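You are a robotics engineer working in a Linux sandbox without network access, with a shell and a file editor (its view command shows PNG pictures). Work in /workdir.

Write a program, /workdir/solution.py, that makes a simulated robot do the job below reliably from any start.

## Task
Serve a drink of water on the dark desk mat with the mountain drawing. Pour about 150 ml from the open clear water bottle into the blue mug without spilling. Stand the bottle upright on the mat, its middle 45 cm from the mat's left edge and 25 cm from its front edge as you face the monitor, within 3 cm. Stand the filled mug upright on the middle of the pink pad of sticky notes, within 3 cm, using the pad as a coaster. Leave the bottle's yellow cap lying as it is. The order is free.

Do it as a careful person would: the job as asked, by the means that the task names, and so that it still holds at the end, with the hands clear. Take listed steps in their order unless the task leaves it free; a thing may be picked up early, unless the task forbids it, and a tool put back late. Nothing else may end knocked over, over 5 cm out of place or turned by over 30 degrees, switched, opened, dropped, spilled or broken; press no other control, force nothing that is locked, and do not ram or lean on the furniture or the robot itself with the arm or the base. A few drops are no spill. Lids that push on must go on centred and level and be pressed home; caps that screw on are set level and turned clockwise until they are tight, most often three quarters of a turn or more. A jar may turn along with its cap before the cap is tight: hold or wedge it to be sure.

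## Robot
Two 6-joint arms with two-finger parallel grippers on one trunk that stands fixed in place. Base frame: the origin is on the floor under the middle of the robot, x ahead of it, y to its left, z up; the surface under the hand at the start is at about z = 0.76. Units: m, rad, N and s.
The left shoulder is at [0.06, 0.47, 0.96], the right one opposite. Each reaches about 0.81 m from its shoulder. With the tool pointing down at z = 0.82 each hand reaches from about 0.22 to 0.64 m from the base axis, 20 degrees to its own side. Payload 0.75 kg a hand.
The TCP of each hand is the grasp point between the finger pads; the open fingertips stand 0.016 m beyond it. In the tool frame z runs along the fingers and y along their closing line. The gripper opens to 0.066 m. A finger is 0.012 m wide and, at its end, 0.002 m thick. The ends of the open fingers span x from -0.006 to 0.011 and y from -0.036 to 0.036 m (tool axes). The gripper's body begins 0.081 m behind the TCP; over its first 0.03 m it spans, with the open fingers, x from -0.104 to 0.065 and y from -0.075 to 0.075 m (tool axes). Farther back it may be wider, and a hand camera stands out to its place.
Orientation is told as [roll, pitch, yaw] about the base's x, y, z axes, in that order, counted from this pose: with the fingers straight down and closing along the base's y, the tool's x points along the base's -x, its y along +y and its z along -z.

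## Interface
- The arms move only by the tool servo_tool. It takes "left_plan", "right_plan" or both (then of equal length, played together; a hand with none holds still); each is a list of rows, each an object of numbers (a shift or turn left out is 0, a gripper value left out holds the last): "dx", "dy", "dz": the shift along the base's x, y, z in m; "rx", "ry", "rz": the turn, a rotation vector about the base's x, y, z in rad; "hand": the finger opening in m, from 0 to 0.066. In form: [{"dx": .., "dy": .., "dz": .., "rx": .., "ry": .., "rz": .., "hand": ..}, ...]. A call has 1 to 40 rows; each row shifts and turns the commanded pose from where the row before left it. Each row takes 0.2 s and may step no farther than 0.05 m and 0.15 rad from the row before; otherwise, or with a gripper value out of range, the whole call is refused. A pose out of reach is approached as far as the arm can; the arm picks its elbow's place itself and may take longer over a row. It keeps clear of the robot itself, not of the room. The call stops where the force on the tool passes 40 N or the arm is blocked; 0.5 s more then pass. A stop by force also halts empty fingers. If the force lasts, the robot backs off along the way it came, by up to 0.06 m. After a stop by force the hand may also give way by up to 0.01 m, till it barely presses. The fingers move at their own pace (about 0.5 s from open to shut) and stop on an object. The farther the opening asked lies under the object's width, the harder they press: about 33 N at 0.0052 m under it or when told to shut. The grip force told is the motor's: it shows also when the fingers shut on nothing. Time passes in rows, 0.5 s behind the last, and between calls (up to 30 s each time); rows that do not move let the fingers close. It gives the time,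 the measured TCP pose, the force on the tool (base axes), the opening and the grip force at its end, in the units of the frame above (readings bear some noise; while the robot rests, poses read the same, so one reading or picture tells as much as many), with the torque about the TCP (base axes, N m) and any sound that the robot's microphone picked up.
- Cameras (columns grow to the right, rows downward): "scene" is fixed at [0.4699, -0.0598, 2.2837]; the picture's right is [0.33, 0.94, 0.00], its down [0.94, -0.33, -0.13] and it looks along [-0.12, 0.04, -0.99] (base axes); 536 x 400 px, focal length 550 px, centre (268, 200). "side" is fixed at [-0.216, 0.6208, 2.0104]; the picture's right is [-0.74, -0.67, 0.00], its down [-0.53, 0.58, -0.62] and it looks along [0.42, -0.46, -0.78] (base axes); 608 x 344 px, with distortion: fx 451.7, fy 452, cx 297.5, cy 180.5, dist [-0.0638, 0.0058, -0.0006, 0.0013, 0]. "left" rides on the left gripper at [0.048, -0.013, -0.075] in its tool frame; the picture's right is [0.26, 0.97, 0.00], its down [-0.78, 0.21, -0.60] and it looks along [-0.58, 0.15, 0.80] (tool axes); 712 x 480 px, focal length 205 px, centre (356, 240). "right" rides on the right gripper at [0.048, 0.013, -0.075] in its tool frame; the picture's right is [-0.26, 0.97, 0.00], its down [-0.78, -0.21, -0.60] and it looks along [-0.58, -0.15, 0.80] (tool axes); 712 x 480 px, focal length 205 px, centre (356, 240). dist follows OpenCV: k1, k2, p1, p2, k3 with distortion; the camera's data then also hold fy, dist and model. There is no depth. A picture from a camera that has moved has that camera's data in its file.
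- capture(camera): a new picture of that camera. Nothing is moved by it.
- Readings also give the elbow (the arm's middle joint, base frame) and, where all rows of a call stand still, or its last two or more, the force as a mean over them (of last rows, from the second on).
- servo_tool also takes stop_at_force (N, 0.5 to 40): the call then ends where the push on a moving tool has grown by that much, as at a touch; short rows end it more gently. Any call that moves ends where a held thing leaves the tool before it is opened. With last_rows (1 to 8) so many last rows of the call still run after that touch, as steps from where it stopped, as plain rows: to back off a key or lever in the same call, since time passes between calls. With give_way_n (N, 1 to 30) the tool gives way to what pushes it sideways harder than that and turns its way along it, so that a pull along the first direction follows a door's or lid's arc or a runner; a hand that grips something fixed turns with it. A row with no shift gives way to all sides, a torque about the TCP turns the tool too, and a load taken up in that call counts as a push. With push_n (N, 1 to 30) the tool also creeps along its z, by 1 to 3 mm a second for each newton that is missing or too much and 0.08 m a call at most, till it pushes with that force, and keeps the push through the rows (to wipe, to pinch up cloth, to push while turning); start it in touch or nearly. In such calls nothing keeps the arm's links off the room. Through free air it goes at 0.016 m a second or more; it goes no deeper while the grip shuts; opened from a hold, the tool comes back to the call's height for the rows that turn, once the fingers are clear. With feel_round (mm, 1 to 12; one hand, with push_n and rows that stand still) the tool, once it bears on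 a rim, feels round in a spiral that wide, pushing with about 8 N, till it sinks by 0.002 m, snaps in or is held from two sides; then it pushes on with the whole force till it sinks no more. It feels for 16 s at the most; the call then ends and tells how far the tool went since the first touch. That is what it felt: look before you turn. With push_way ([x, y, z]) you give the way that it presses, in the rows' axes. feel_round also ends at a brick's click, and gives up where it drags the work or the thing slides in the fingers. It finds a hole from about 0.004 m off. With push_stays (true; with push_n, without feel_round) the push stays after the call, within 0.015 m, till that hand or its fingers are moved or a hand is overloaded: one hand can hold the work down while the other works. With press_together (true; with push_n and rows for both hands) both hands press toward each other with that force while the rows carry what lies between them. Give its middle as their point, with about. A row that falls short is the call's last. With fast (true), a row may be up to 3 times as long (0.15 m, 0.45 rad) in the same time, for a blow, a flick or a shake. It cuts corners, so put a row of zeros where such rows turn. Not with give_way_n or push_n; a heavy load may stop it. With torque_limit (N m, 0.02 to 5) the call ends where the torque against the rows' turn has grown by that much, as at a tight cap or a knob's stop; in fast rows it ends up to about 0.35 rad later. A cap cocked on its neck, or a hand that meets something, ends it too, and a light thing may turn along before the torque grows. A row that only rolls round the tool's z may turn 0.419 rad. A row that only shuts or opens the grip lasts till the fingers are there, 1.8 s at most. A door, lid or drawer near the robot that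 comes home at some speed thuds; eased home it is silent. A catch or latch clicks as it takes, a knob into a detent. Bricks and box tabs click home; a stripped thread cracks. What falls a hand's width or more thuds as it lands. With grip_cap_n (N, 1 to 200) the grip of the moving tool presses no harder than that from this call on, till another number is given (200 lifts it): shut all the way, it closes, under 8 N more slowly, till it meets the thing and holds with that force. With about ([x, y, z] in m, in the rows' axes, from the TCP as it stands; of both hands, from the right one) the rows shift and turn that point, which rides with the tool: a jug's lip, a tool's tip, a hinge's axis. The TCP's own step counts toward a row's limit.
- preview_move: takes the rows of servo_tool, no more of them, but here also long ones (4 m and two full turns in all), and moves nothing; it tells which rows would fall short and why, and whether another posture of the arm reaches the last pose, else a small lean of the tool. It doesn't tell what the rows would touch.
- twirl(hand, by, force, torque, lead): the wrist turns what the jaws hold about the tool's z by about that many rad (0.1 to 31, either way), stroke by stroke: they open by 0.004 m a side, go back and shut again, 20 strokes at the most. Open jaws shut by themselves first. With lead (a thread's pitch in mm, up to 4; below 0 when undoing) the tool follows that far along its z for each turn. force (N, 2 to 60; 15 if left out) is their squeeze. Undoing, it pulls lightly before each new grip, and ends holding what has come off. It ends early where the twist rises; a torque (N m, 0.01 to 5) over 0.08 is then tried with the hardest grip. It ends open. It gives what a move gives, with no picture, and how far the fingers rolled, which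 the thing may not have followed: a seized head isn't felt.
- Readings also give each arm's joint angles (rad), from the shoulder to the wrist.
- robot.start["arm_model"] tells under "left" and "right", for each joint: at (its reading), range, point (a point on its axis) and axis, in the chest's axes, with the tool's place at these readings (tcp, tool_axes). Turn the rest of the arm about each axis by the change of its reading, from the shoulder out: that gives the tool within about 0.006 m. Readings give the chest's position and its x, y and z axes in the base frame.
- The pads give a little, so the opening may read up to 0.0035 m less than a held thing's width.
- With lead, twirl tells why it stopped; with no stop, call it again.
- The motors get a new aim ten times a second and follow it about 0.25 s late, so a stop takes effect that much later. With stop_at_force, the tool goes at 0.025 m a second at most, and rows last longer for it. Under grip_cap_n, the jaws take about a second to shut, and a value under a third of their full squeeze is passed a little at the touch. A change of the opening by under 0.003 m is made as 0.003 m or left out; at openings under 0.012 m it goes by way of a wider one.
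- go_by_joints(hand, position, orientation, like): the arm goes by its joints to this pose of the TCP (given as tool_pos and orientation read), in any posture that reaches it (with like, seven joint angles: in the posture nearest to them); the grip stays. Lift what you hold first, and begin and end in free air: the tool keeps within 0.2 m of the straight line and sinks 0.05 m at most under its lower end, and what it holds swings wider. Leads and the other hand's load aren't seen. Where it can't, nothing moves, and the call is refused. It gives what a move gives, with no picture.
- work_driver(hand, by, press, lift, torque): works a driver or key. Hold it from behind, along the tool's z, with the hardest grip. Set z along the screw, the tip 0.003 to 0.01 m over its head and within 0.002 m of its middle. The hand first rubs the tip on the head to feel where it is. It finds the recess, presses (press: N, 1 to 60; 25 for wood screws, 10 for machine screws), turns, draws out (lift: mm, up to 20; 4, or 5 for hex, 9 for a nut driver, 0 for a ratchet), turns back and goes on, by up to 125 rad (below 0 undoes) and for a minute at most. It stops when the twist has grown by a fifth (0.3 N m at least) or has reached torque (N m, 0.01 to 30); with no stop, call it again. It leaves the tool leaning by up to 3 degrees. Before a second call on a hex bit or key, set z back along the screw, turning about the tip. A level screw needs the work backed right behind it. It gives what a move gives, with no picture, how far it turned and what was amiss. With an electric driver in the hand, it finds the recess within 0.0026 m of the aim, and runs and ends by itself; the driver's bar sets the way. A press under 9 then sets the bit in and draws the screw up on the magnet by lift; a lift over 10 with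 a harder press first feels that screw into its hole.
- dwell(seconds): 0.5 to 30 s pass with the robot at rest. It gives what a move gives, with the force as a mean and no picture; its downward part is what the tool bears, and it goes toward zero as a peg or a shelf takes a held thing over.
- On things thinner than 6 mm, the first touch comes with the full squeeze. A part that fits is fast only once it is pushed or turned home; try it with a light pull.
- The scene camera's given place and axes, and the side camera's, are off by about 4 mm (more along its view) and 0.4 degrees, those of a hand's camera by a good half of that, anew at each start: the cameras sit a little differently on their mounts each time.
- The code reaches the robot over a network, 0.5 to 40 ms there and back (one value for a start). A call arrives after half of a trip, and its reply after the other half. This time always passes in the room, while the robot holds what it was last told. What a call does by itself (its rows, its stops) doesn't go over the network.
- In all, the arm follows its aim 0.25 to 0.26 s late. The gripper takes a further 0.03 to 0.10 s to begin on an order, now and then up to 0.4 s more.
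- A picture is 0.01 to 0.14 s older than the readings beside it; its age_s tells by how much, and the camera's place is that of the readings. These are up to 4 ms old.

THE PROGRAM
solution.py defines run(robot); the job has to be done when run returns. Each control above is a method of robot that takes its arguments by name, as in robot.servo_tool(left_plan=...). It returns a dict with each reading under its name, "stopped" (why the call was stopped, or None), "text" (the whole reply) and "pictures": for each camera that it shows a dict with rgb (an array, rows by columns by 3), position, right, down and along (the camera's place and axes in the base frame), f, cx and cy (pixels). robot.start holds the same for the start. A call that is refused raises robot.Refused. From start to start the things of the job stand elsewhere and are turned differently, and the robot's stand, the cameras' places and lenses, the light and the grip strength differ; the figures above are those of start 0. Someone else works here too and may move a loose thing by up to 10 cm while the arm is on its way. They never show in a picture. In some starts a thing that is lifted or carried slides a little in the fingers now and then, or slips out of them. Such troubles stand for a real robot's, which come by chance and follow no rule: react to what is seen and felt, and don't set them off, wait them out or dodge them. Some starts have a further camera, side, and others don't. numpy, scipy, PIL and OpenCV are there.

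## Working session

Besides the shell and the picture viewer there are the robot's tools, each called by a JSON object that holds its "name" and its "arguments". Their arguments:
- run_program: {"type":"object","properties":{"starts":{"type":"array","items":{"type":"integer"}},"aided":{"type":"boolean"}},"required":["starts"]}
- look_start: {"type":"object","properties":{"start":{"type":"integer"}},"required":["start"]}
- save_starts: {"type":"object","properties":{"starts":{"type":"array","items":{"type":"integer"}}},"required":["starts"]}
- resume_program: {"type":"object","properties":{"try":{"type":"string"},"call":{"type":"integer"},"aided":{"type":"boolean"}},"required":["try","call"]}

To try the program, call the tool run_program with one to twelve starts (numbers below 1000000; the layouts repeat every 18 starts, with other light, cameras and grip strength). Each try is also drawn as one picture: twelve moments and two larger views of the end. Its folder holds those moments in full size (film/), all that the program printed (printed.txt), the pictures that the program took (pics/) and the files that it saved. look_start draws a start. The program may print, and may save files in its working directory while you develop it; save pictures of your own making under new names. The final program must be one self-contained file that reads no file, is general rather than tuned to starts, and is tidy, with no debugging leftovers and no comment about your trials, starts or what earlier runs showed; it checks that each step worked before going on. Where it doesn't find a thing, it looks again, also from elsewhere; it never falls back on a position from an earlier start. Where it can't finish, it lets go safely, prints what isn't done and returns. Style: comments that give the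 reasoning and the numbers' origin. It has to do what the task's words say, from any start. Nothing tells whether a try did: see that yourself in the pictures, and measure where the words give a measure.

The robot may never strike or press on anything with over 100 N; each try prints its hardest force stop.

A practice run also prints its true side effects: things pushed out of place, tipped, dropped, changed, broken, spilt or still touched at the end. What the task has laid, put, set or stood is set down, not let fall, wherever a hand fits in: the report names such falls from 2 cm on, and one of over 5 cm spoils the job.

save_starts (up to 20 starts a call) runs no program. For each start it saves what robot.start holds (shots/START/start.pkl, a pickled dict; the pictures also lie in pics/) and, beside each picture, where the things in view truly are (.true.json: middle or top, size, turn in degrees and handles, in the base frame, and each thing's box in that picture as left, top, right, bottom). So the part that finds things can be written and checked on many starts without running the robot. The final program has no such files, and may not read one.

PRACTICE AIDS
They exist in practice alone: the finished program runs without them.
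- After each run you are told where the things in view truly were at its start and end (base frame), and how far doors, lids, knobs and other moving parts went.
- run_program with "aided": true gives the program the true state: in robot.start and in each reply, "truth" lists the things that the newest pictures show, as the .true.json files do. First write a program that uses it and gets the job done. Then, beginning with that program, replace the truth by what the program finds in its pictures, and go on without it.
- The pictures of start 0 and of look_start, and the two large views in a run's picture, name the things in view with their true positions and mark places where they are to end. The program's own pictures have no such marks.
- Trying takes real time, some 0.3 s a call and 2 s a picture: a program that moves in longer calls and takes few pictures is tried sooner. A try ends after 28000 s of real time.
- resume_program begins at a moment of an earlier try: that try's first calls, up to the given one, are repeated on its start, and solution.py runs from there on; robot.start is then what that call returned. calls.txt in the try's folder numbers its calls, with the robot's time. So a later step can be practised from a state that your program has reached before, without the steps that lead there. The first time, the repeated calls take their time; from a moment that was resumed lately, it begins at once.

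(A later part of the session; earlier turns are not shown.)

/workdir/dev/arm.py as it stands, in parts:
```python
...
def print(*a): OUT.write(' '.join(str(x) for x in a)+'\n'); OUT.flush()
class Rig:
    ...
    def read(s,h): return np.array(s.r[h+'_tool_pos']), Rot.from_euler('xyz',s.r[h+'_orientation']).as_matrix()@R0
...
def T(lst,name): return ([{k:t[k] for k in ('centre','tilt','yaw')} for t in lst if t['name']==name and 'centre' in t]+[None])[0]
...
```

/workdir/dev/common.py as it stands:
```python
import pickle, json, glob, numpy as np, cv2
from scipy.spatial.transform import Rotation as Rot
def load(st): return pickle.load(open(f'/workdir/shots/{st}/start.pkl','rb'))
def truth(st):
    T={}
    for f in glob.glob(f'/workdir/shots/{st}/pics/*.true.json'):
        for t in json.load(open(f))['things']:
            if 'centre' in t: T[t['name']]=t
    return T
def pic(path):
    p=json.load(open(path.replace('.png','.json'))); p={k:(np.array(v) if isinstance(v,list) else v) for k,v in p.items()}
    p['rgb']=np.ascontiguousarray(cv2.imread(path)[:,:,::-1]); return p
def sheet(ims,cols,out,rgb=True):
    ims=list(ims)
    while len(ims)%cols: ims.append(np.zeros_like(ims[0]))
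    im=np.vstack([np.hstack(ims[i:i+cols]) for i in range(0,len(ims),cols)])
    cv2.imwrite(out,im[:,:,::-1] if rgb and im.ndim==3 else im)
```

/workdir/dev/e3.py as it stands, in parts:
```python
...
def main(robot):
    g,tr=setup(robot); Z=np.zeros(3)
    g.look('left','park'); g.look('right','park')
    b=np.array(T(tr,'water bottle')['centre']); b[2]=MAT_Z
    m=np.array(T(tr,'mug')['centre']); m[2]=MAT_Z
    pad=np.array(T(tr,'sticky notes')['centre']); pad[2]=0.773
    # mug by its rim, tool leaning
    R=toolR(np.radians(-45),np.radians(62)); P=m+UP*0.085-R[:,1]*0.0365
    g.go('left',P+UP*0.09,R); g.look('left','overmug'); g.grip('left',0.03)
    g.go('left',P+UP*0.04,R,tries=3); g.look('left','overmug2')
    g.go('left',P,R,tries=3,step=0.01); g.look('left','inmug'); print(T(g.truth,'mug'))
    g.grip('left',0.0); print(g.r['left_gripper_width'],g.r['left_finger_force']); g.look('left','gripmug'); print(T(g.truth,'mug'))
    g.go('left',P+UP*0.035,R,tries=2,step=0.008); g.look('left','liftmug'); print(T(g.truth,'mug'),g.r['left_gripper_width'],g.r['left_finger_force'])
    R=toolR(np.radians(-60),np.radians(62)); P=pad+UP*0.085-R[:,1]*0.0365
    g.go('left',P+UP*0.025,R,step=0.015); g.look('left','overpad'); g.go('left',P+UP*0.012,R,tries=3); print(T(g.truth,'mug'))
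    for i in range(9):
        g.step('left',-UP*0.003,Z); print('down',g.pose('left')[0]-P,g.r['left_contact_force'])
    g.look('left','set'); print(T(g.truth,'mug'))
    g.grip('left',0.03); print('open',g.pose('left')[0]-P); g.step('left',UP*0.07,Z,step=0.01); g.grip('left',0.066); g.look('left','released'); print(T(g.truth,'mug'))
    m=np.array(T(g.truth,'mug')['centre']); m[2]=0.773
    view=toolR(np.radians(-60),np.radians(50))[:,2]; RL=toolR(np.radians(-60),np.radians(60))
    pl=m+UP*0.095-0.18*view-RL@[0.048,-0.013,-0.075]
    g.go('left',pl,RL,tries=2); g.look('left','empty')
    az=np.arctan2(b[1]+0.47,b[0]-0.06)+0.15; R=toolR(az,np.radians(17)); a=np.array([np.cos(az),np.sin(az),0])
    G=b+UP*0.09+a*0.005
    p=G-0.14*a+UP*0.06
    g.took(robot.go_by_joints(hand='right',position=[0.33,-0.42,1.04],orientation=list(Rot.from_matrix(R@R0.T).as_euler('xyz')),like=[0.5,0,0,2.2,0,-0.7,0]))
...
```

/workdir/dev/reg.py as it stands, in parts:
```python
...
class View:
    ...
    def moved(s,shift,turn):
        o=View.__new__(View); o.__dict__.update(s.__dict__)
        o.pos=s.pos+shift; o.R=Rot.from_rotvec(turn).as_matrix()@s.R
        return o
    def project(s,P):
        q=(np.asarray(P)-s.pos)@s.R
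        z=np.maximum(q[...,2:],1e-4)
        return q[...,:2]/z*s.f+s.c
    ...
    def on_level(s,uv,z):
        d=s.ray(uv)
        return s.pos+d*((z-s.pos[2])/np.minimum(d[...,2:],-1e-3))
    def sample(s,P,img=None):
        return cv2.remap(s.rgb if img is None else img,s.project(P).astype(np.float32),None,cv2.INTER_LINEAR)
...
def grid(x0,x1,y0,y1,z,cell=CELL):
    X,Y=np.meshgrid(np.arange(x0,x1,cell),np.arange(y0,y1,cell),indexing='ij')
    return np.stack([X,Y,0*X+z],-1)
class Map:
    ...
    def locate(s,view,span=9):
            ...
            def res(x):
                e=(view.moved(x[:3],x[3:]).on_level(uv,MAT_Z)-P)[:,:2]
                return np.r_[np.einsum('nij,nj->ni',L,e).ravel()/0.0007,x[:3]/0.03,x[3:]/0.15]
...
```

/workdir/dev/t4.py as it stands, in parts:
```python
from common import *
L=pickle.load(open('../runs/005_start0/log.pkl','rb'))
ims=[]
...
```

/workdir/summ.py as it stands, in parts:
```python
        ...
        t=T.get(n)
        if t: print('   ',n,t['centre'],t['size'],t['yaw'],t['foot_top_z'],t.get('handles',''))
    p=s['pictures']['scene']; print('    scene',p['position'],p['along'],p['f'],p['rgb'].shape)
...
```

View /workdir/v/a.png

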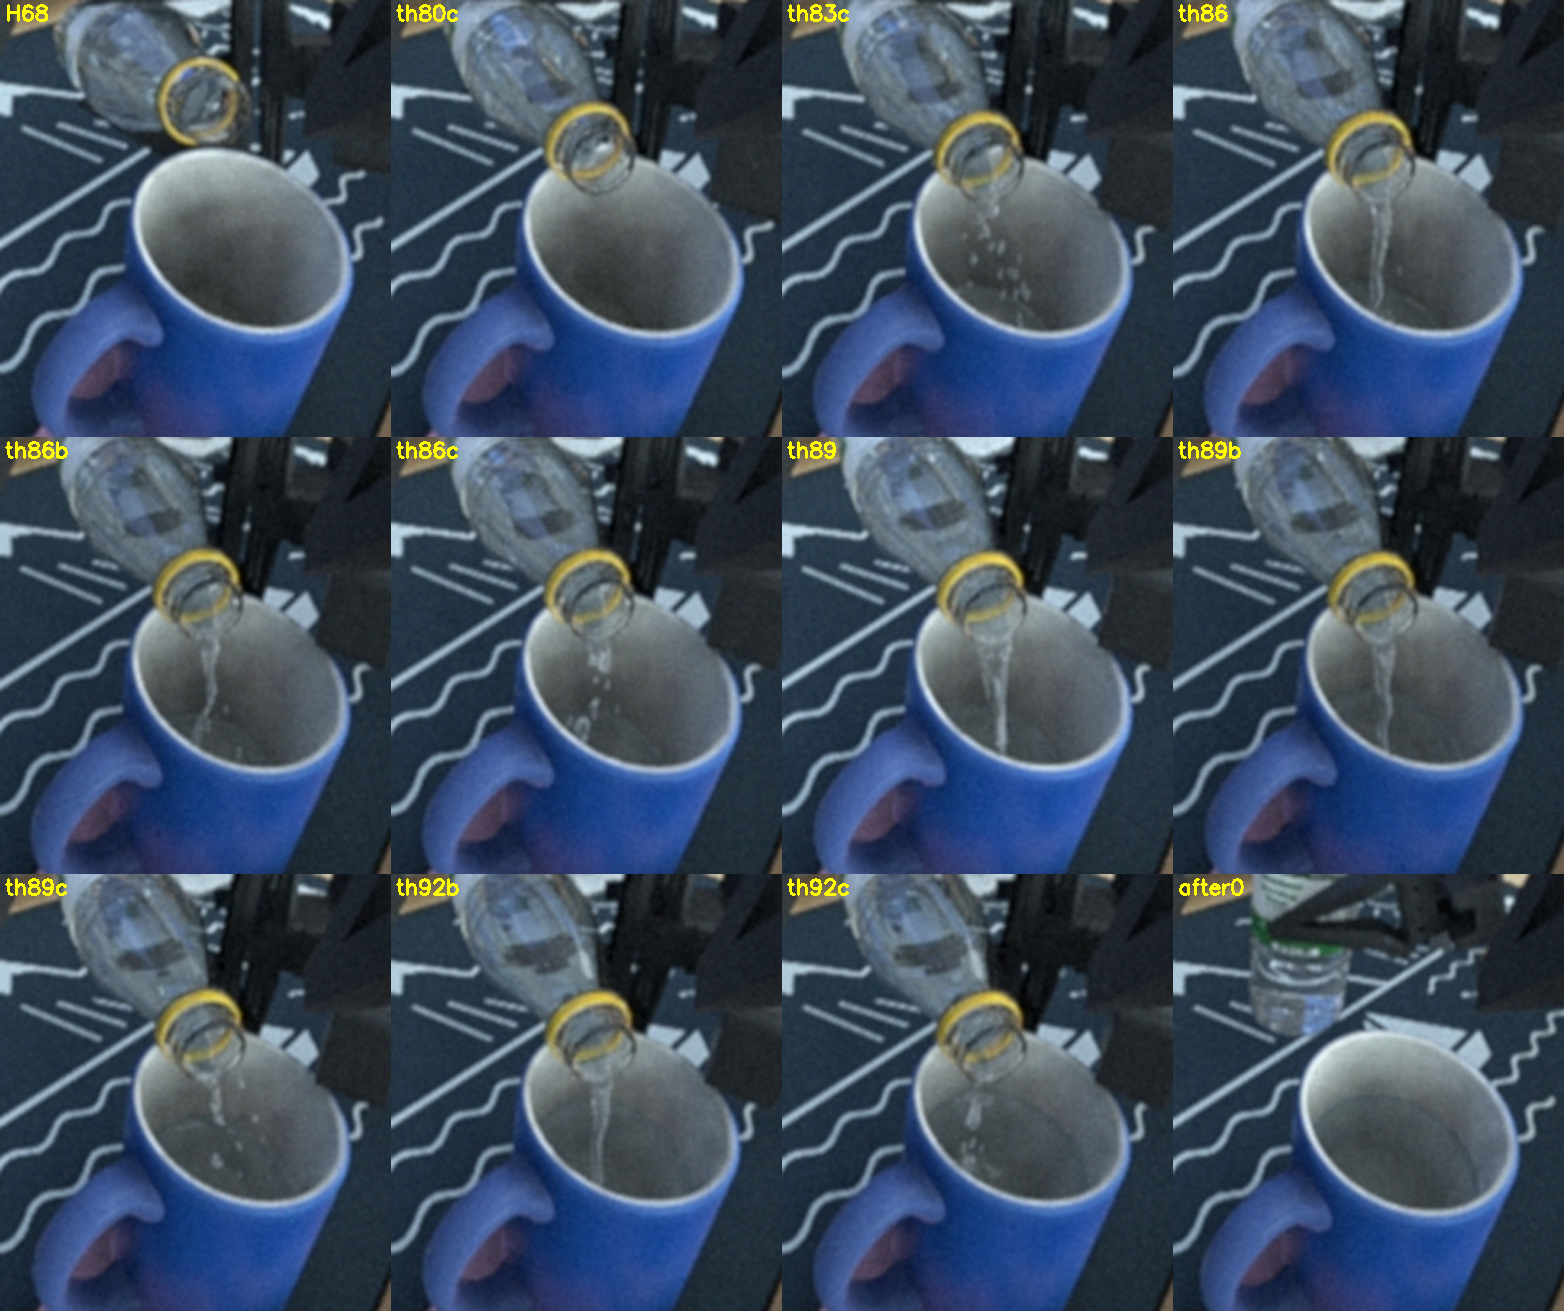

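```bash
cd /workdir/dev; cat > t7.py <<'E'
from common import *
from reg import *
np.set_printoptions(precision=4,suppress=True)
L=pickle.load(open('../runs/005_start0/log.pkl','rb'))
m=Map.__new__(Map); m.__dict__.update([e for e in L if e['cam']=='map'][0]['map'])
def get(c,tag): return [e for e in L if e['cam']==c and e.get('tag')==tag][-1]
def circ(a): return np.stack([np.cos(a),np.sin(a),0*a],-1)
def rim(v,c,r=0.0368,freeR=False):
    A=np.linspace(0,2*np.pi,120,endpoint=False); red=v.rgb[...,0].astype(np.float32)
    for span in (0.006,0.003,0.002):
        S=np.linspace(-span,span,41)
        P=c+circ(A)[:,None]*(r+S)[None,:,None]
        I=v.sample(P,red); D=-np.gradient(cv2.GaussianBlur(I,(0,0),1.5,sigmaY=0.01),axis=1)
        k=D.argmax(1); uv=v.project(P[np.arange(120),k])
        f=lambda x:(np.linalg.norm((v.on_level(uv,c[2] if freeR else x[2])-[x[0],x[1],0])[:,:2],axis=1)-(x[2] if freeR else r))/0.0003
        o=least_squares(f,np.r_[c[:2],r] if freeR else c,loss='cauchy',x_scale=0.001)
        if freeR: c=np.r_[o.x[:2],c[2]]; r=o.x[2]
        else: c=o.x
    return c,r,np.median(abs(o.fun))*0.3
for tag in ('park','overmug','overmug2','released','empty'):
    e=get('left',tag); w,n,x=m.locate(View(e['pic']))
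    t=[t for t in e['truth'] if t['name']=='mug']
    if t: c=np.array(t[0]['centre']); c[2]=t[0]['foot_top_z'][1]-0.001; print(tag,c,rim(w,c,freeR=True))
v0=View(e['pic']); D=w.R@v0.R.T; sh=w.pos-v0.pos
ims=[]; ref=None
for tag in ('H68','th77c','th80c','th83b','th83c','th86b','th86c','th89b','th89c','th92b','th92c','after68','after0','end'):
    e=get('left',tag); v=View(e['pic']).moved(sh,Rot.from_matrix(D).as_rotvec())
    c,r,er=rim(v,c,0.0378); print(tag,c,er,v.pos)
    d=c-v.pos; a0=np.arctan2(d[1],d[0])
    A=a0+np.radians(np.arange(-90,90,1.0)); H=np.arange(0.003,-0.095,-0.0005)
    P=c+circ(A)[None]*0.035+H[:,None,None]*[0,0,1]
    I=v.sample(P,v.rgb.astype(np.float32))
    if ref is None: ref=I
    q=np.log((cv2.GaussianBlur(I,(0,0),3,sigmaY=1)+5)/(cv2.GaussianBlur(ref,(0,0),3,sigmaY=1)+5))
    im=np.vstack([np.clip(I*1.7,0,255),np.clip(128+q*500,0,255)]).astype(np.uint8)
    im=cv2.resize(im,None,fx=1.25,fy=1.25); cv2.putText(im,tag,(5,20),0,.6,(255,0,0),2); ims.append(im)
sheet(ims,7,'/workdir/v/a.png')
E
python3 t7.py
```

```text
park [0.422 0.262 0.857] (array([0.4211, 0.2617, 0.857 ]), np.float64(0.03664451475876901), np.float64(1.163112598643698))
overmug [0.422 0.262 0.857] (array([0.4237, 0.2587, 0.857 ]), np.float64(0.03591860306854866), np.float64(1.0417635568073895))
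overmug2 [0.422 0.262 0.857] (array([0.4209, 0.2619, 0.857 ]), np.float64(0.035342771084156566), np.float64(0.8988774561202139))
released [0.282 0.037 0.867] (array([0.2808, 0.0386, 0.867 ]), np.float64(0.03616542051063487), np.float64(0.9010536965006755))
empty [0.282 0.037 0.867] (array([0.2821, 0.0371, 0.867 ]), np.float64(0.036048671054360534), np.float64(1.1779319235054666))
H68 [0.2809 0.0357 0.869 ] 1.0340487813812576 [0.2268 0.1426 1.0096]
th77c [0.2775 0.0392 0.8748] 1.1140488567557145 [0.2269 0.1426 1.0102]
th80c [0.2826 0.0331 0.8694] 0.8946037321557084 [0.2269 0.1427 1.0106]
th83b [0.2808 0.0349 0.8702] 1.1934011510472757 [0.2265 0.1426 1.0109]
th83c [0.2824 0.0333 0.8669] 0.933045823041833 [0.2265 0.1426 1.011 ]
th86b [0.2798 0.0348 0.8713] 1.0034321694554553 [0.2265 0.1427 1.0112]
th86c [0.2778 0.0387 0.8739] 1.0867410141076617 [0.2265 0.1427 1.0113]
th89b [0.2788 0.0376 0.8721] 1.0914679521906898 [0.2265 0.1427 1.0114]
th89c [0.2803 0.0365 0.8702] 0.9061644812208973 [0.2267 0.1428 1.0114]
th92b [0.2812 0.036  0.869 ] 0.928550677499064 [0.2267 0.1428 1.0115]
th92c [0.2812 0.0369 0.8717] 1.0485936535959175 [0.2267 0.1428 1.0116]
after68 [0.2742 0.0429 0.88  ] 0.9666699264737066 [0.2267 0.1428 1.0117]
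after0 [0.2707 0.0465 0.8829] 0.9978645574820789 [0.2267 0.1429 1.0118]
end [0.2695 0.0495 0.886 ] 1.0740834817962939 [0.2266 0.1429 1.0121]
```

View /workdir/v/a.png

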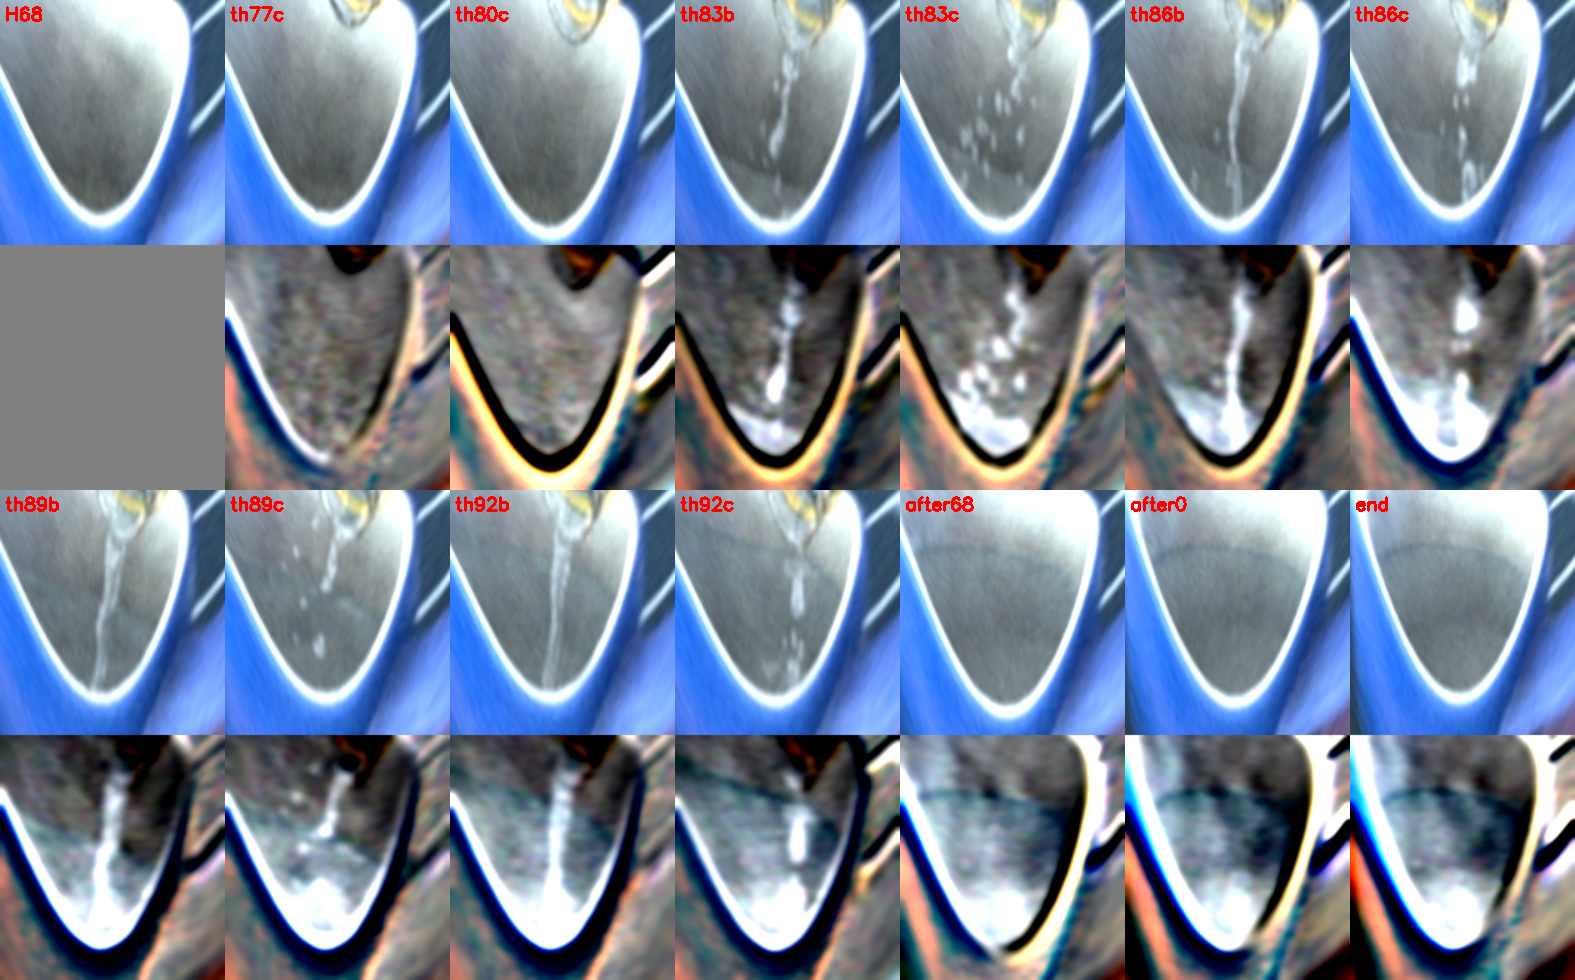

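```bash
cd /workdir/dev; cat > t8.py <<'E'
from common import *
from reg import *
np.set_printoptions(precision=4,suppress=True)
L=pickle.load(open('../runs/005_start0/log.pkl','rb'))
m=Map.__new__(Map); m.__dict__.update([e for e in L if e['cam']=='map'][0]['map'])
def get(c,tag): return [e for e in L if e['cam']==c and e.get('tag')==tag][-1]
ims=[]
for tag in ('overmug','overmug2','released','empty'):
    e=get('left',tag); w,n,x=m.locate(View(e['pic']))
    t=[t for t in e['truth'] if t['name']=='mug']
    c=np.array(t[0]['centre']); c[2]=t[0]['foot_top_z'][1]-0.001
    G=grid(c[0]-.06,c[0]+.06,c[1]-.06,c[1]+.06,c[2],0.0003); im=w.sample(G)[:400,:400].copy()
    for a in np.arange(0,6.28,0.1): im[int(200+130*np.cos(a)),int(200+130*np.sin(a))]=(255,0,0)
    ims.append(im)
for tag in ('inmug','gripmug','liftmug','overpad'):
    ims.append(cv2.resize(np.ascontiguousarray(get('left',tag)['pic']['rgb'][::-1,::-1][80:,200:600]),(400,400)))
sheet(ims,4,'/workdir/v/a.png')
E
python3 t8.py
```

```text
(no output)
```

View /workdir/v/a.png

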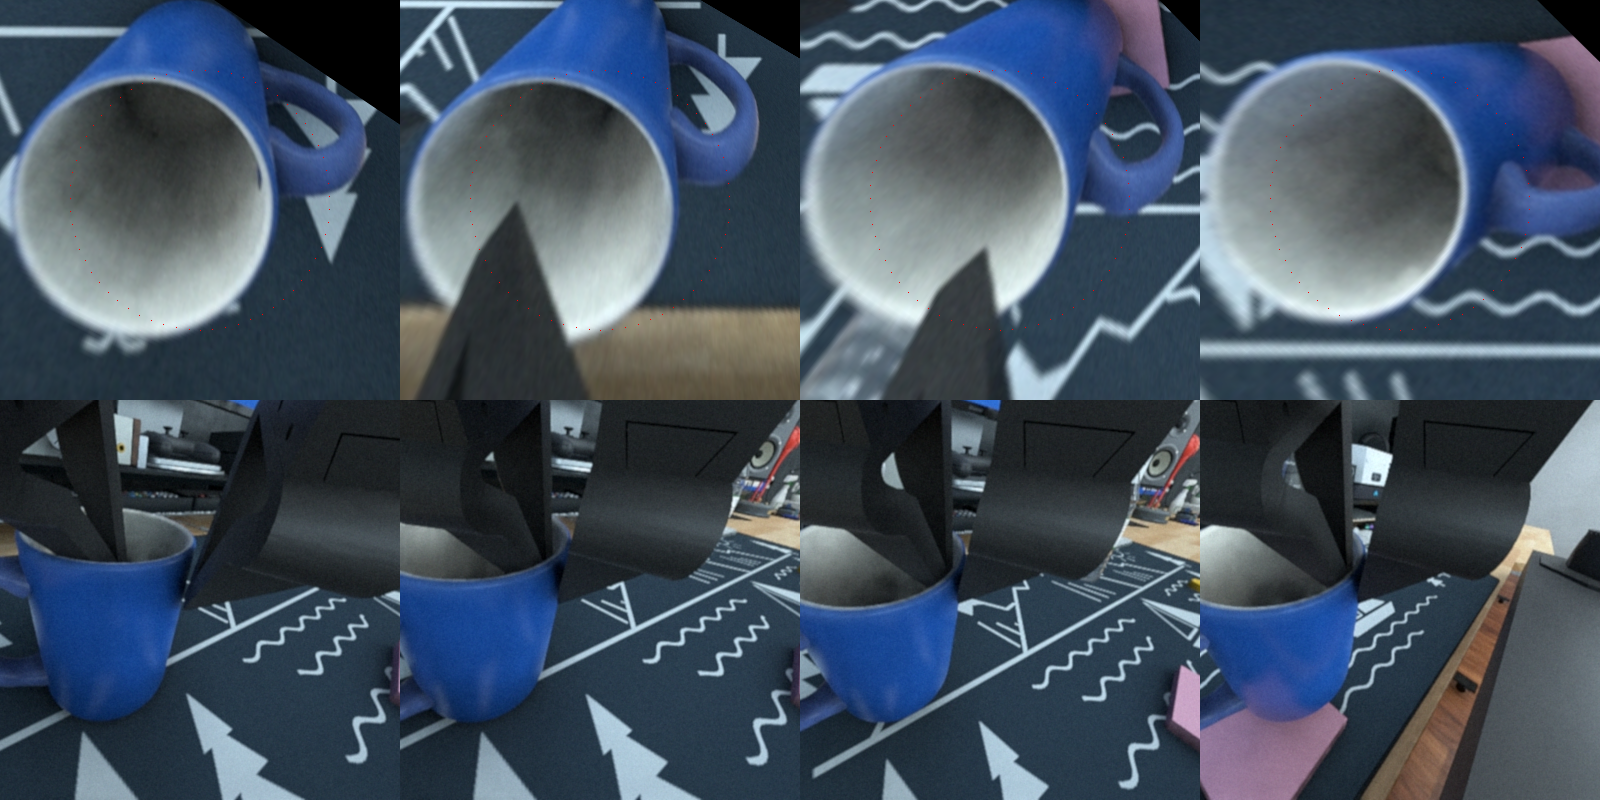

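```bash
cd /workdir/dev; python3 - <<'E'
s=open('t7.py').read()
s=s.replace("c[2]=t[0]['foot_top_z'][1]-0.001;","c[2]=t[0]['foot_top_z'][1]-0.001; c-=0.019*circ(np.radians(t[0]['yaw']));").replace("rim(w,c,freeR=True)","rim(w,c,0.039,freeR=True)").replace("rim(v,c,0.0378)","rim(v,c,0.0388)").replace("*0.035+H","*0.0355+H")
open('t7.py','w').write(s)
E
python3 t7.py
```

```text
park [0.422 0.243 0.857] (array([0.4197, 0.2423, 0.857 ]), np.float64(0.03766851879522628), np.float64(0.9919249551151865))
overmug [0.422 0.243 0.857] (array([0.4236, 0.2446, 0.857 ]), np.float64(0.03921704456359051), np.float64(0.16107838087909762))
overmug2 [0.422 0.243 0.857] (array([0.4249, 0.244 , 0.857 ]), np.float64(0.03989713585372998), np.float64(0.11611126966610055))
released [0.2774 0.0186 0.867 ] (array([0.2804, 0.0176, 0.867 ]), np.float64(0.039894994098304035), np.float64(0.186571581870687))
empty [0.2774 0.0186 0.867 ] (array([0.2788, 0.0177, 0.867 ]), np.float64(0.039481322792392956), np.float64(0.2580029721775783))
H68 [0.278  0.0193 0.8695] 0.1720379778712318 [0.2268 0.1426 1.0096]
th77c [0.278  0.0191 0.8693] 0.23499049957898327 [0.2269 0.1426 1.0102]
th80c [0.278  0.0192 0.8694] 0.21895201859066168 [0.2269 0.1427 1.0106]
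th83b [0.278  0.0193 0.8696] 0.2757232689208494 [0.2265 0.1426 1.0109]
th83c [0.2782 0.0188 0.8689] 0.29356598389797955 [0.2265 0.1426 1.011 ]
th86b [0.2784 0.0187 0.8695] 0.2909457036939893 [0.2265 0.1427 1.0112]
th86c [0.2784 0.0183 0.8696] 0.2572878913455097 [0.2265 0.1427 1.0113]
th89b [0.2787 0.0176 0.8699] 0.2793348739963363 [0.2265 0.1427 1.0114]
th89c [0.2789 0.0176 0.87  ] 0.25073660570705886 [0.2267 0.1428 1.0114]
th92b [0.2791 0.0182 0.871 ] 0.29820320584876553 [0.2267 0.1428 1.0115]
th92c [0.2793 0.018  0.8706] 0.2853876390938141 [0.2267 0.1428 1.0116]
after68 [0.279  0.0205 0.8694] 0.22922951777339107 [0.2267 0.1428 1.0117]
after0 [0.279  0.0207 0.8696] 0.2045731994044023 [0.2267 0.1429 1.0118]
end [0.2791 0.0207 0.8695] 0.23719694857709736 [0.2266 0.1429 1.0121]
```

View /workdir/v/a.png

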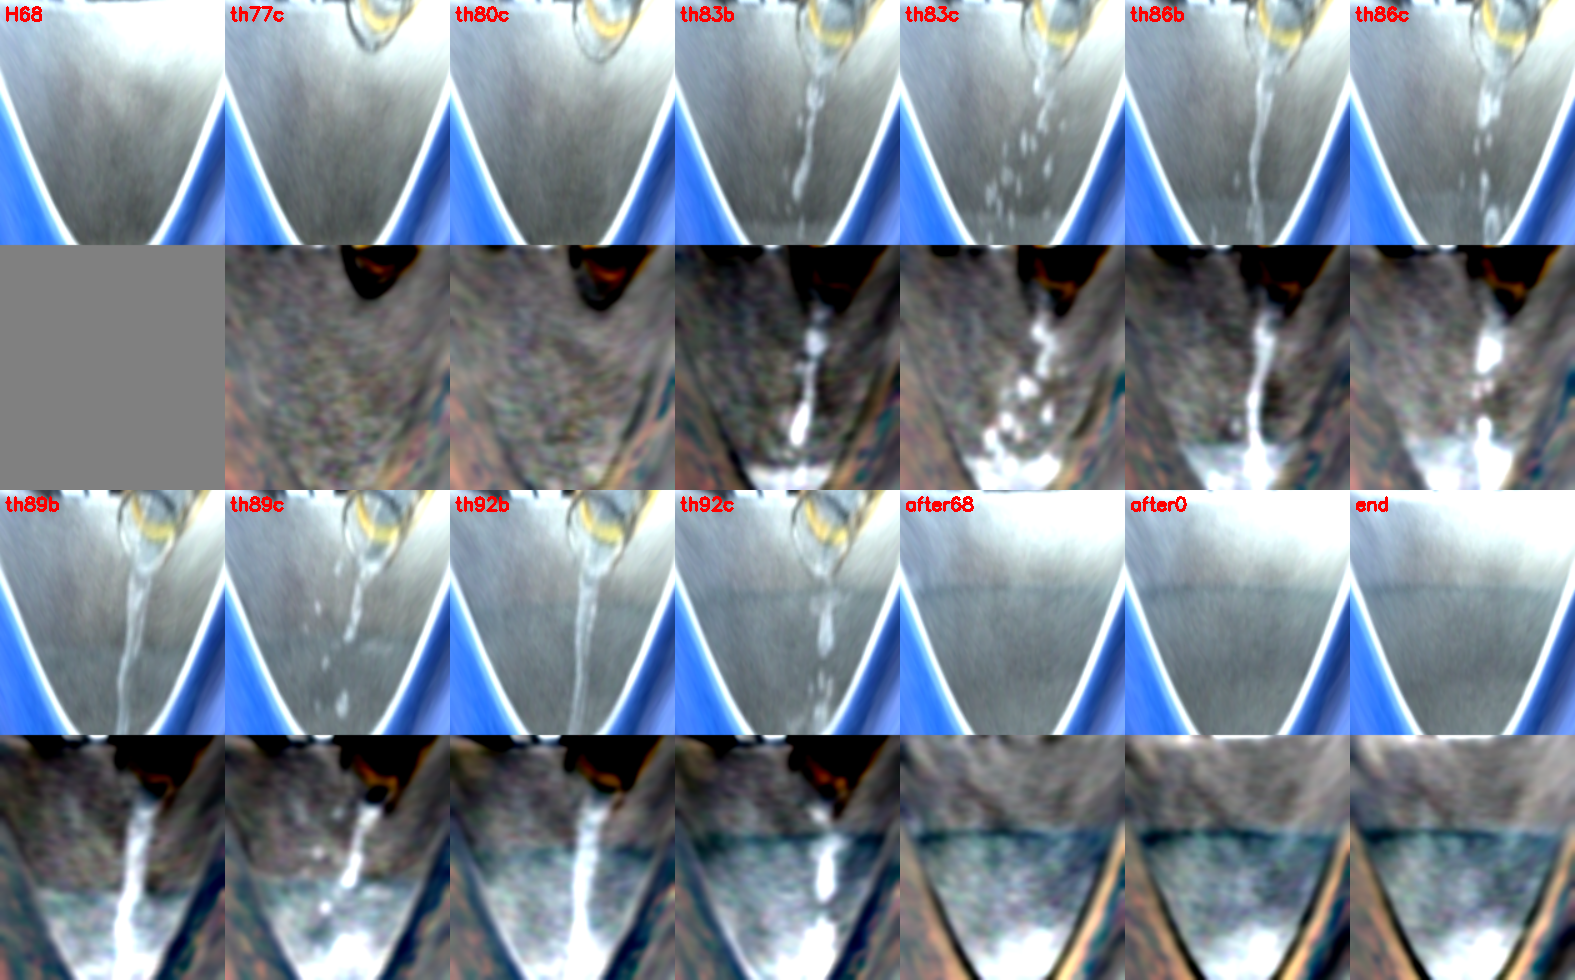

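```bash
cd /workdir/dev; cat > t9.py <<'E'
from common import *
from reg import *
exec(open('t7.py').read().split("for tag in ('park'")[0].split("def get")[1].join(["def get",""]))
np.set_printoptions(precision=4,suppress=True)
ims=[]
for st in (0,3,4,6,7,10,12,13,14,17):
    s=load(st); T=truth(st); m=Map(View(s['pictures']['scene']),T['desk mat']['centre'])
    w,n,x=m.locate(View(s['pictures']['left'])); c=np.array(T['mug']['centre'])-[0,0.019,0]; c[2]=0.857
    best=max(((np.mean(w.sample((c+[dx,dy,0]+circ(np.arange(0,6.28,.1))*0.037)[None])[...,0].astype(float)-w.sample((c+[dx,dy,0]+circ(np.arange(0,6.28,.1))*0.043)[None])[...,0])),dx,dy) for dx in np.arange(-.03,.03,.002) for dy in np.arange(-.03,.03,.002))
    c=c+[best[1],best[2],0]
    c,r,e=rim(w,c,0.039,freeR=True)
    # floor edge: best circle (radius, height) on the axis
    g=np.log(cv2.GaussianBlur(w.rgb.mean(2).astype(np.float32),(0,0),0.7)+10); A=np.arange(0,6.28,0.05); res=[]
    for z in np.arange(0.0,0.02,0.001):
        for rr in np.arange(0.026,0.038,0.0005):
            P=c+circ(A)*rr; P[:,2]=0.763+z
            vis=np.linalg.norm((w.on_level(w.project(P),c[2])-c)[:,:2],axis=1)<0.032
            if vis.sum()<20: continue
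            a=w.sample((P+circ(A)*0.001)[None],g)[0]-w.sample((P-circ(A)*0.001)[None],g)[0]
            res.append((abs(a[vis].sum())/np.sqrt(vis.sum()),z,rr,vis.mean()))
    print(st,round(r,4),np.round(max(res),4) if res else None,np.round((w.pos-c)*1000))
    G=grid(c[0]-.05,c[0]+.05,c[1]-.05,c[1]+.05,0.770,0.00033); im=cv2.remap(w.rgb,w.project(G).astype(np.float32),None,cv2.INTER_CUBIC)[:300,:300]
    im=np.clip(im*1.6,0,255).astype(np.uint8)
    for a in np.arange(0,6.28,0.2): cv2.circle(im,(int(151+106*np.sin(a)),int(151+106*np.cos(a))),1,(255,0,0))
    ims.append(im)
for run,tag in (('004_start5','back0'),('004_start5','shut'),('005_start0','back0'),('005_start0','shut'),('005_start0','up')):
    L=pickle.load(open(f'../runs/{run}/log.pkl','rb'))
    im=get('right',tag)['pic']['rgb'][::-1,::-1][0:400,170:570]; ims.append(cv2.resize((255*(im/255.)**0.6).astype(np.uint8),(300,300)))
sheet(ims,5,'/workdir/v/a.png')
E
python3 t9.py
```

```text
0 0.0396 [0.3613 0.01   0.033  0.381 ] [-134.  -25.  278.]
3 0.0392 [0.1668 0.019  0.0375 0.3095] [-184.  -38.  303.]
4 0.0389 [0.6153 0.011  0.032  0.3968] [-129.  -39.  287.]
6 0.0389 [1.1238 0.011  0.033  0.4921] [-89.  18. 290.]
7 0.039 [1.504  0.008  0.0335 0.4683] [-86.  50. 318.]
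10 0.0387 [3.1406 0.015  0.033  0.6984] [-32. -26. 282.]
12 0.0389 [0.2305 0.019  0.0375 0.3333] [-142.  -91.  304.]
13 0.0385 [0.7849 0.016  0.0315 0.4762] [-105.   -4.  279.]
14 0.0403 [0.1771 0.019  0.026  0.2381] [-210.  -19.  283.]
17 0.0387 [0.5023 0.009  0.0325 0.3571] [-163.   -3.  324.]
```

View /workdir/v/a.png

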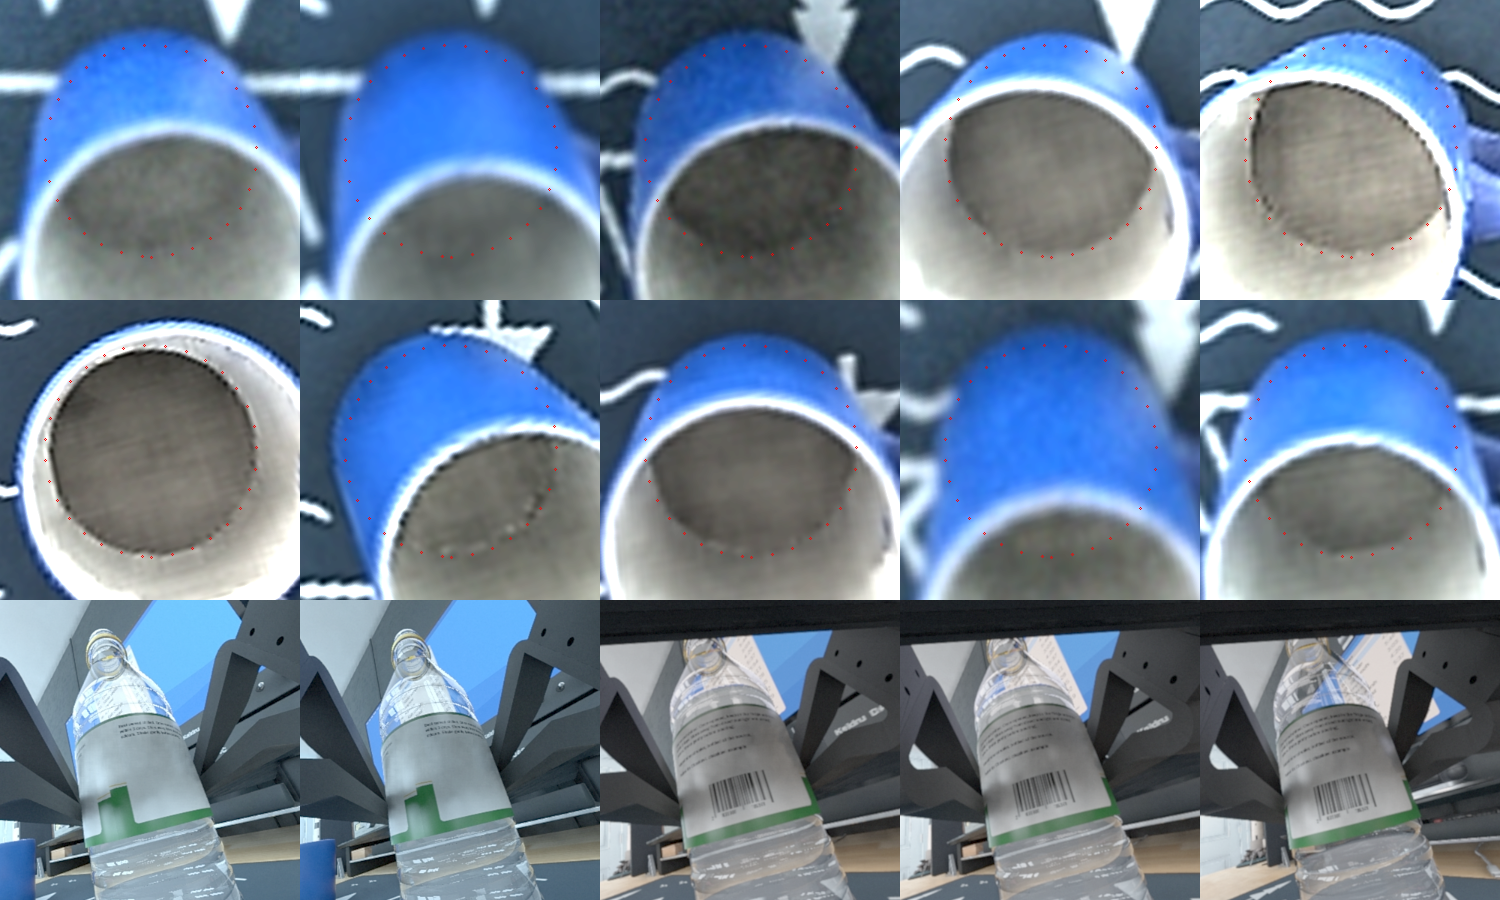

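```bash
cd /workdir/dev; cat > kin.py <<'E'
import numpy as np
from scipy.spatial.transform import Rotation as Rot
R0=np.diag([-1.,1,-1]); L1=np.hypot(0.3,0.06); L2=0.3; L3=0.1997; BEND=np.arctan2(0.06,0.3)
M=np.array([[0,0,1.],[0,1,0],[-1,0,0]])
def ik(side,p,R,sign):
    S=np.array([0.06,0.47*side,0.96]); w=p-L3*R[:,2]-S
    az=np.arctan2(w[1],w[0]); r=np.hypot(w[0],w[1]); d=np.linalg.norm(w); el=np.arctan2(w[2],r)
    up=el+np.arccos((L1**2+d*d-L2**2)/(2*L1*d)); fo=el-np.arccos((L2**2+d*d-L1**2)/(2*L2*d))
    j2=np.pi/2-up-BEND; j4=np.pi/2-j2-fo
    W=Rot.from_euler('ZY',[az,-fo]).as_matrix().T@R@M.T
    j6=sign*np.arccos(W[0,0]); j5=np.arctan2(sign*W[1,0],-sign*W[2,0]); j7=np.arctan2(sign*W[0,1],sign*W[0,2])
    return np.array([-side*az,j2,j4,-side*j5,j6,-side*j7])
E
cat > t10.py <<'E'
from common import *
from kin import *
np.set_printoptions(precision=1,suppress=True,linewidth=200)
L=pickle.load(open('../runs/005_start0/log.pkl','rb'))
s=load(0)
def pose(r,h): return np.array(r[h+'_tool_pos']), Rot.from_euler('xyz',r[h+'_orientation']).as_matrix()@R0
h='right'; C=None; prev=None
for e in L:
    if e['cam']!='move': continue
    r=e['r']; q=np.delete(r[h+'_joint angles'],2)
    if e['cmd'] is None:
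        if C is None and q[4]<0:
            C=(np.array([0.33,-0.42,1.04]),Rot.from_euler('ZY',[np.arctan2(0.376,0.417)+.15,-(np.pi/2-np.radians(17))]).as_matrix()@R0); print('ikcheck',(ik(-1,*pose(r,h),-1)-q)*1000)
        elif C is None: continue
        tag='hold'
    elif C is None or e['cmd'][0]!=h: continue
    else: C=(C[0]+e['cmd'][1],Rot.from_rotvec(e['cmd'][2]).as_matrix()@C[1]); tag=''
    qc=ik(-1,*C,-1)
    if prev is not None and tag=='': print(r['t'],'dq',(q-prev)*1000,'lag',(qc-q)*1000,'xyz',(C[0]-pose(r,h)[0])*1000)
    prev=q
E
python3 t10.py | awk 'NR<=34 || (NR>36 && NR<52)'
```

```text
ikcheck [-0.4 -1.8  2.4 -0.2  0.  -0.2]
59.0 dq [1145.  663.  -26. 1445.  431. -955.] lag [ -0.3  13.7 -13.6   5.1 -22.   -8.2] xyz [4.8 3.4 3.2]
61.6 dq [  51.  269. -225.   24.  -94.   28.] lag [  2.6  -0.3 -13.9   0.3  -6.1   6.2] xyz [3.  3.8 5. ]
62.3 dq [ 3.  2. -4.  0.  0.  7.] lag [  1.3 -12.7  -5.6  -5.4   3.5   9.8] xyz [1.7 3.1 6.8]
63.0 dq [  0.   0.   0. -12.  15.  12.] lag [  0.6 -24.   -0.1   0.9  -1.6   2.2] xyz [ 2.6  1.5 11.5]
64.8 dq [  21.   45. -126.   12.   61.    9.] lag [  4.   -0.2 -13.3   8.4  -0.6  -0.1] xyz [3.2 3.8 4.9]
65.5 dq [  7.  20. -12.  18.   2.   0.] lag [  2.7  -2.1 -12.8  -0.9   2.5  -2.3] xyz [2.4 4.3 4.1]
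66.2 dq [  0.   3.   0. -14.   2.   0.] lag [  2.2  -4.2 -13.3   4.8   2.5  -4.6] xyz [3.6 3.3 5.2]
67.5 dq [  7.  31. -78.   0.  42.   9.] lag [  4.6  -6.  -12.3   8.1   3.1  -4.4] xyz [3.1 3.7 6.8]
68.3 dq [ 5.  2. -2. 19.  2. -6.] lag [  2.8 -12.1  -8.1  -3.7   1.9   0.5] xyz [1.7 3.4 7.9]
69.0 dq [ 0.  0. -2. -7.  8.  0.] lag [  0.8 -17.5  -1.6  -8.7  -5.7   5.5] xyz [ 1.2  2.9 10.5]
70.3 dq [  5.   2. -42.  -7.  28.  14.] lag [  2.8   0.9 -14.9  -2.4  -9.2   3. ] xyz [3.3 5.  6. ]
71.0 dq [  4.  19. -12.   3.   0.   0.] lag [  0.4  -0.6 -17.2  -1.1 -10.6   2.6] xyz [4.2 4.1 7.4]
71.8 dq [ 0.  0. -2.  2. -3.  0.] lag [ -2.4  -2.7 -14.3  -4.3 -11.    2.7] xyz [4.7 2.6 7.8]
73.0 dq [  2.  23. -56.  -3.  22.   9.] lag [  0.8  -2.6 -16.8  -2.3   1.5   3.1] xyz [3.6 4.5 7.1]
73.8 dq [  0.   2.  -7. -11.  14.  12.] lag [  5.7  -6.7 -13.2   7.9   3.8  -5.9] xyz [2.6 4.3 7.5]
74.5 dq [ 3.  0. -1.  5.  6. -3.] lag [  6.2  -9.9  -7.3  14.6  -2.6 -13.2] xyz [1.7 3.9 8.6]
78.1 dq [  0. -52.  10. -14.  80.  28.] lag [  1.1 -59.   -2.5  -2.2  -1.6   8.8] xyz [ 3.   4.6 34.2]
79.4 dq [  0. -47.   2. -19.   9.  23.] lag [ -1.6 -58.3  -3.4  -2.6 -10.8   3.5] xyz [ 2.7  3.3 35.3]
81.5 dq [172. -26.  47.  77. -19. -61.] lag [ -0.6 -55.   -3.7  -1.2 -13.    4.7] xyz [ 2.9  3.5 34.2]
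82.2 dq [  0.   0.   0.  10. -11.  -7.] lag [  1.3 -49.7  -3.4  -0.6 -11.2   3.6] xyz [ 2.2  3.6 30.9]
86.7 dq [   96.     3.    12.   391.  -131. -1306.] lag [  2.8  -7.2   1.5  -4.1 -22.7  -3.8] xyz [-1.1  1.8  7.8]
89.0 dq [  93.  154.   -3.  191. -211. -186.] lag [  5.2  -2.  -18.2   4.4 -24.8  -5.5] xyz [ 1.5  5.9 11.1]
89.7 dq [  9.   8. -26.  33.  -7. -11.] lag [  3.7  -4.4 -14.9  -2.3 -17.2  -0.2] xyz [ 0.4  5.5 10.8]
90.4 dq [ 0.  2. -2. -4.  0.  5.] lag [  3.7 -12.   -7.4  -1.3  -8.4   0.2] xyz [-0.4  4.5 10.8]
92.0 dq [  0.   0.   0.  -8.  -9. -43.] lag [  0.   -8.7  -8.    1.1 -15.9  -3.8] xyz [ 2.   2.5 10.7]
93.2 dq [ -4.   7.   0.  -7. -21. -40.] lag [  0.8 -12.5  -8.7   2.4 -11.3 -10.8] xyz [ 2.4  2.5 11.7]
94.4 dq [  0.   2.   0.  -2. -12. -53.] lag [ -1.9 -11.4  -9.3  -1.4 -15.6  -4.8] xyz [ 3.   1.8 12.2]
101.7 dq [ -3.   1.   0.  -7.  -5. -41.] lag [  0.9 -20.5  -3.6   2.7 -17.4 -11.4] xyz [ 1.8  1.9 15.4]
109.0 dq [  0.   0.   0.  -2.  -5. -41.] lag [  1.2 -33.2   2.    0.  -16.8 -21.2] xyz [ 0.8  1.6 20.7]
116.3 dq [  0.  -1.   0.   0. -14. -24.] lag [  0.  -40.9   4.6  -4.8  -6.8 -40.9] xyz [ 0.3  1.8 22.2]
123.5 dq [ -2.  -9.   2. -10.  -2. -46.] lag [  1.3 -38.6   2.    0.1  -8.6 -33.6] xyz [ 0.6  1.7 22.2]
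130.8 dq [  0.  -5.   0.  -4.  -7. -33.] lag [  1.2 -41.3   2.2  -3.1  -6.  -37.3] xyz [ 0.3  2.1 23.1]
138.8 dq [ 23.   0.   7.  93. 105. 318.] lag [  2.6 -49.5   7.3  -2.2  -6.    4.2] xyz [-0.2  2.1 25.6]
145.0 dq [-183.   76. -126. -405.  -70.  267.] lag [ -4.8  -1.9 -16.9  -9.4 -15.    6.8] xyz [4.8 3.1 9.9]
146.2 dq [ -3.  87. -28. -14. -35.  -1.] lag [  0.5  -4.6 -17.3   1.6  -5.4  -2.9] xyz [ 4.2  4.6 10.1]
146.9 dq [ 0.  2. -3.  1.  9. -2.] lag [  6.2  -8.3 -15.7  11.8  -5.8 -12.5] xyz [ 2.4  5.8 10.9]
147.6 dq [  7.   0.  -2.  11.   2. -11.] lag [  4.3 -10.3 -11.    9.1  -9.6  -8.4] xyz [ 1.8  4.9 11.1]
148.4 dq [ 0.  5. -2.  3.  0. -5.] lag [  4.3  -7.3 -10.1   9.2 -15.7  -7.6] xyz [ 1.6  5.3 10.7]
149.1 dq [ 0.  9. -1.  4. -4. -3.] lag [  4.3  -8.3 -10.4   8.2 -17.9  -8.8] xyz [ 1.3  5.1 11.1]
149.8 dq [ 0.  5. -2.  5. -8. -5.] lag [  4.3  -5.2  -9.7   6.1 -16.   -7.8] xyz [1.5 4.9 9.6]
150.6 dq [ 1.  7.  0.  4. -6. -6.] lag [  3.3  -4.1 -11.2   4.9 -16.1  -5.7] xyz [1.8 4.7 9.5]
151.3 dq [ 0.  7. -5.  1. -5.  0.] lag [  3.3  -3.   -7.7   6.7 -17.1  -9.6] xyz [1.1 3.6 6.8]
152.1 dq [ 0.  5. -4.  2. -5. -3.] lag [  3.3   0.2  -5.4   7.4 -18.  -10.4] xyz [0.9 2.6 4.3]
152.8 dq [  2.   3.  -2.   4. -11.  -5.] lag [  1.3   5.4  -5.1   6.  -12.9  -9.1] xyz [1.  2.2 1.5]
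153.5 dq [ 0.  6. -1.  3. -8. -2.] lag [  1.3   7.7  -6.    5.5 -10.8 -10.7] xyz [ 0.5  1.7 -1.6]
154.2 dq [ 0.  5. -6.  5. -7. -2.] lag [  1.3  10.9  -1.9   3.   -9.6 -12.2] xyz [-0.3  0.4 -4.8]
158.1 dq [ -65.  -83.  302.  -26. -183.  -58.] lag [ -2.9 -40.7   9.5   0.8 -15.2  -5. ] xyz [ 2.7  0.4 20.1]
```

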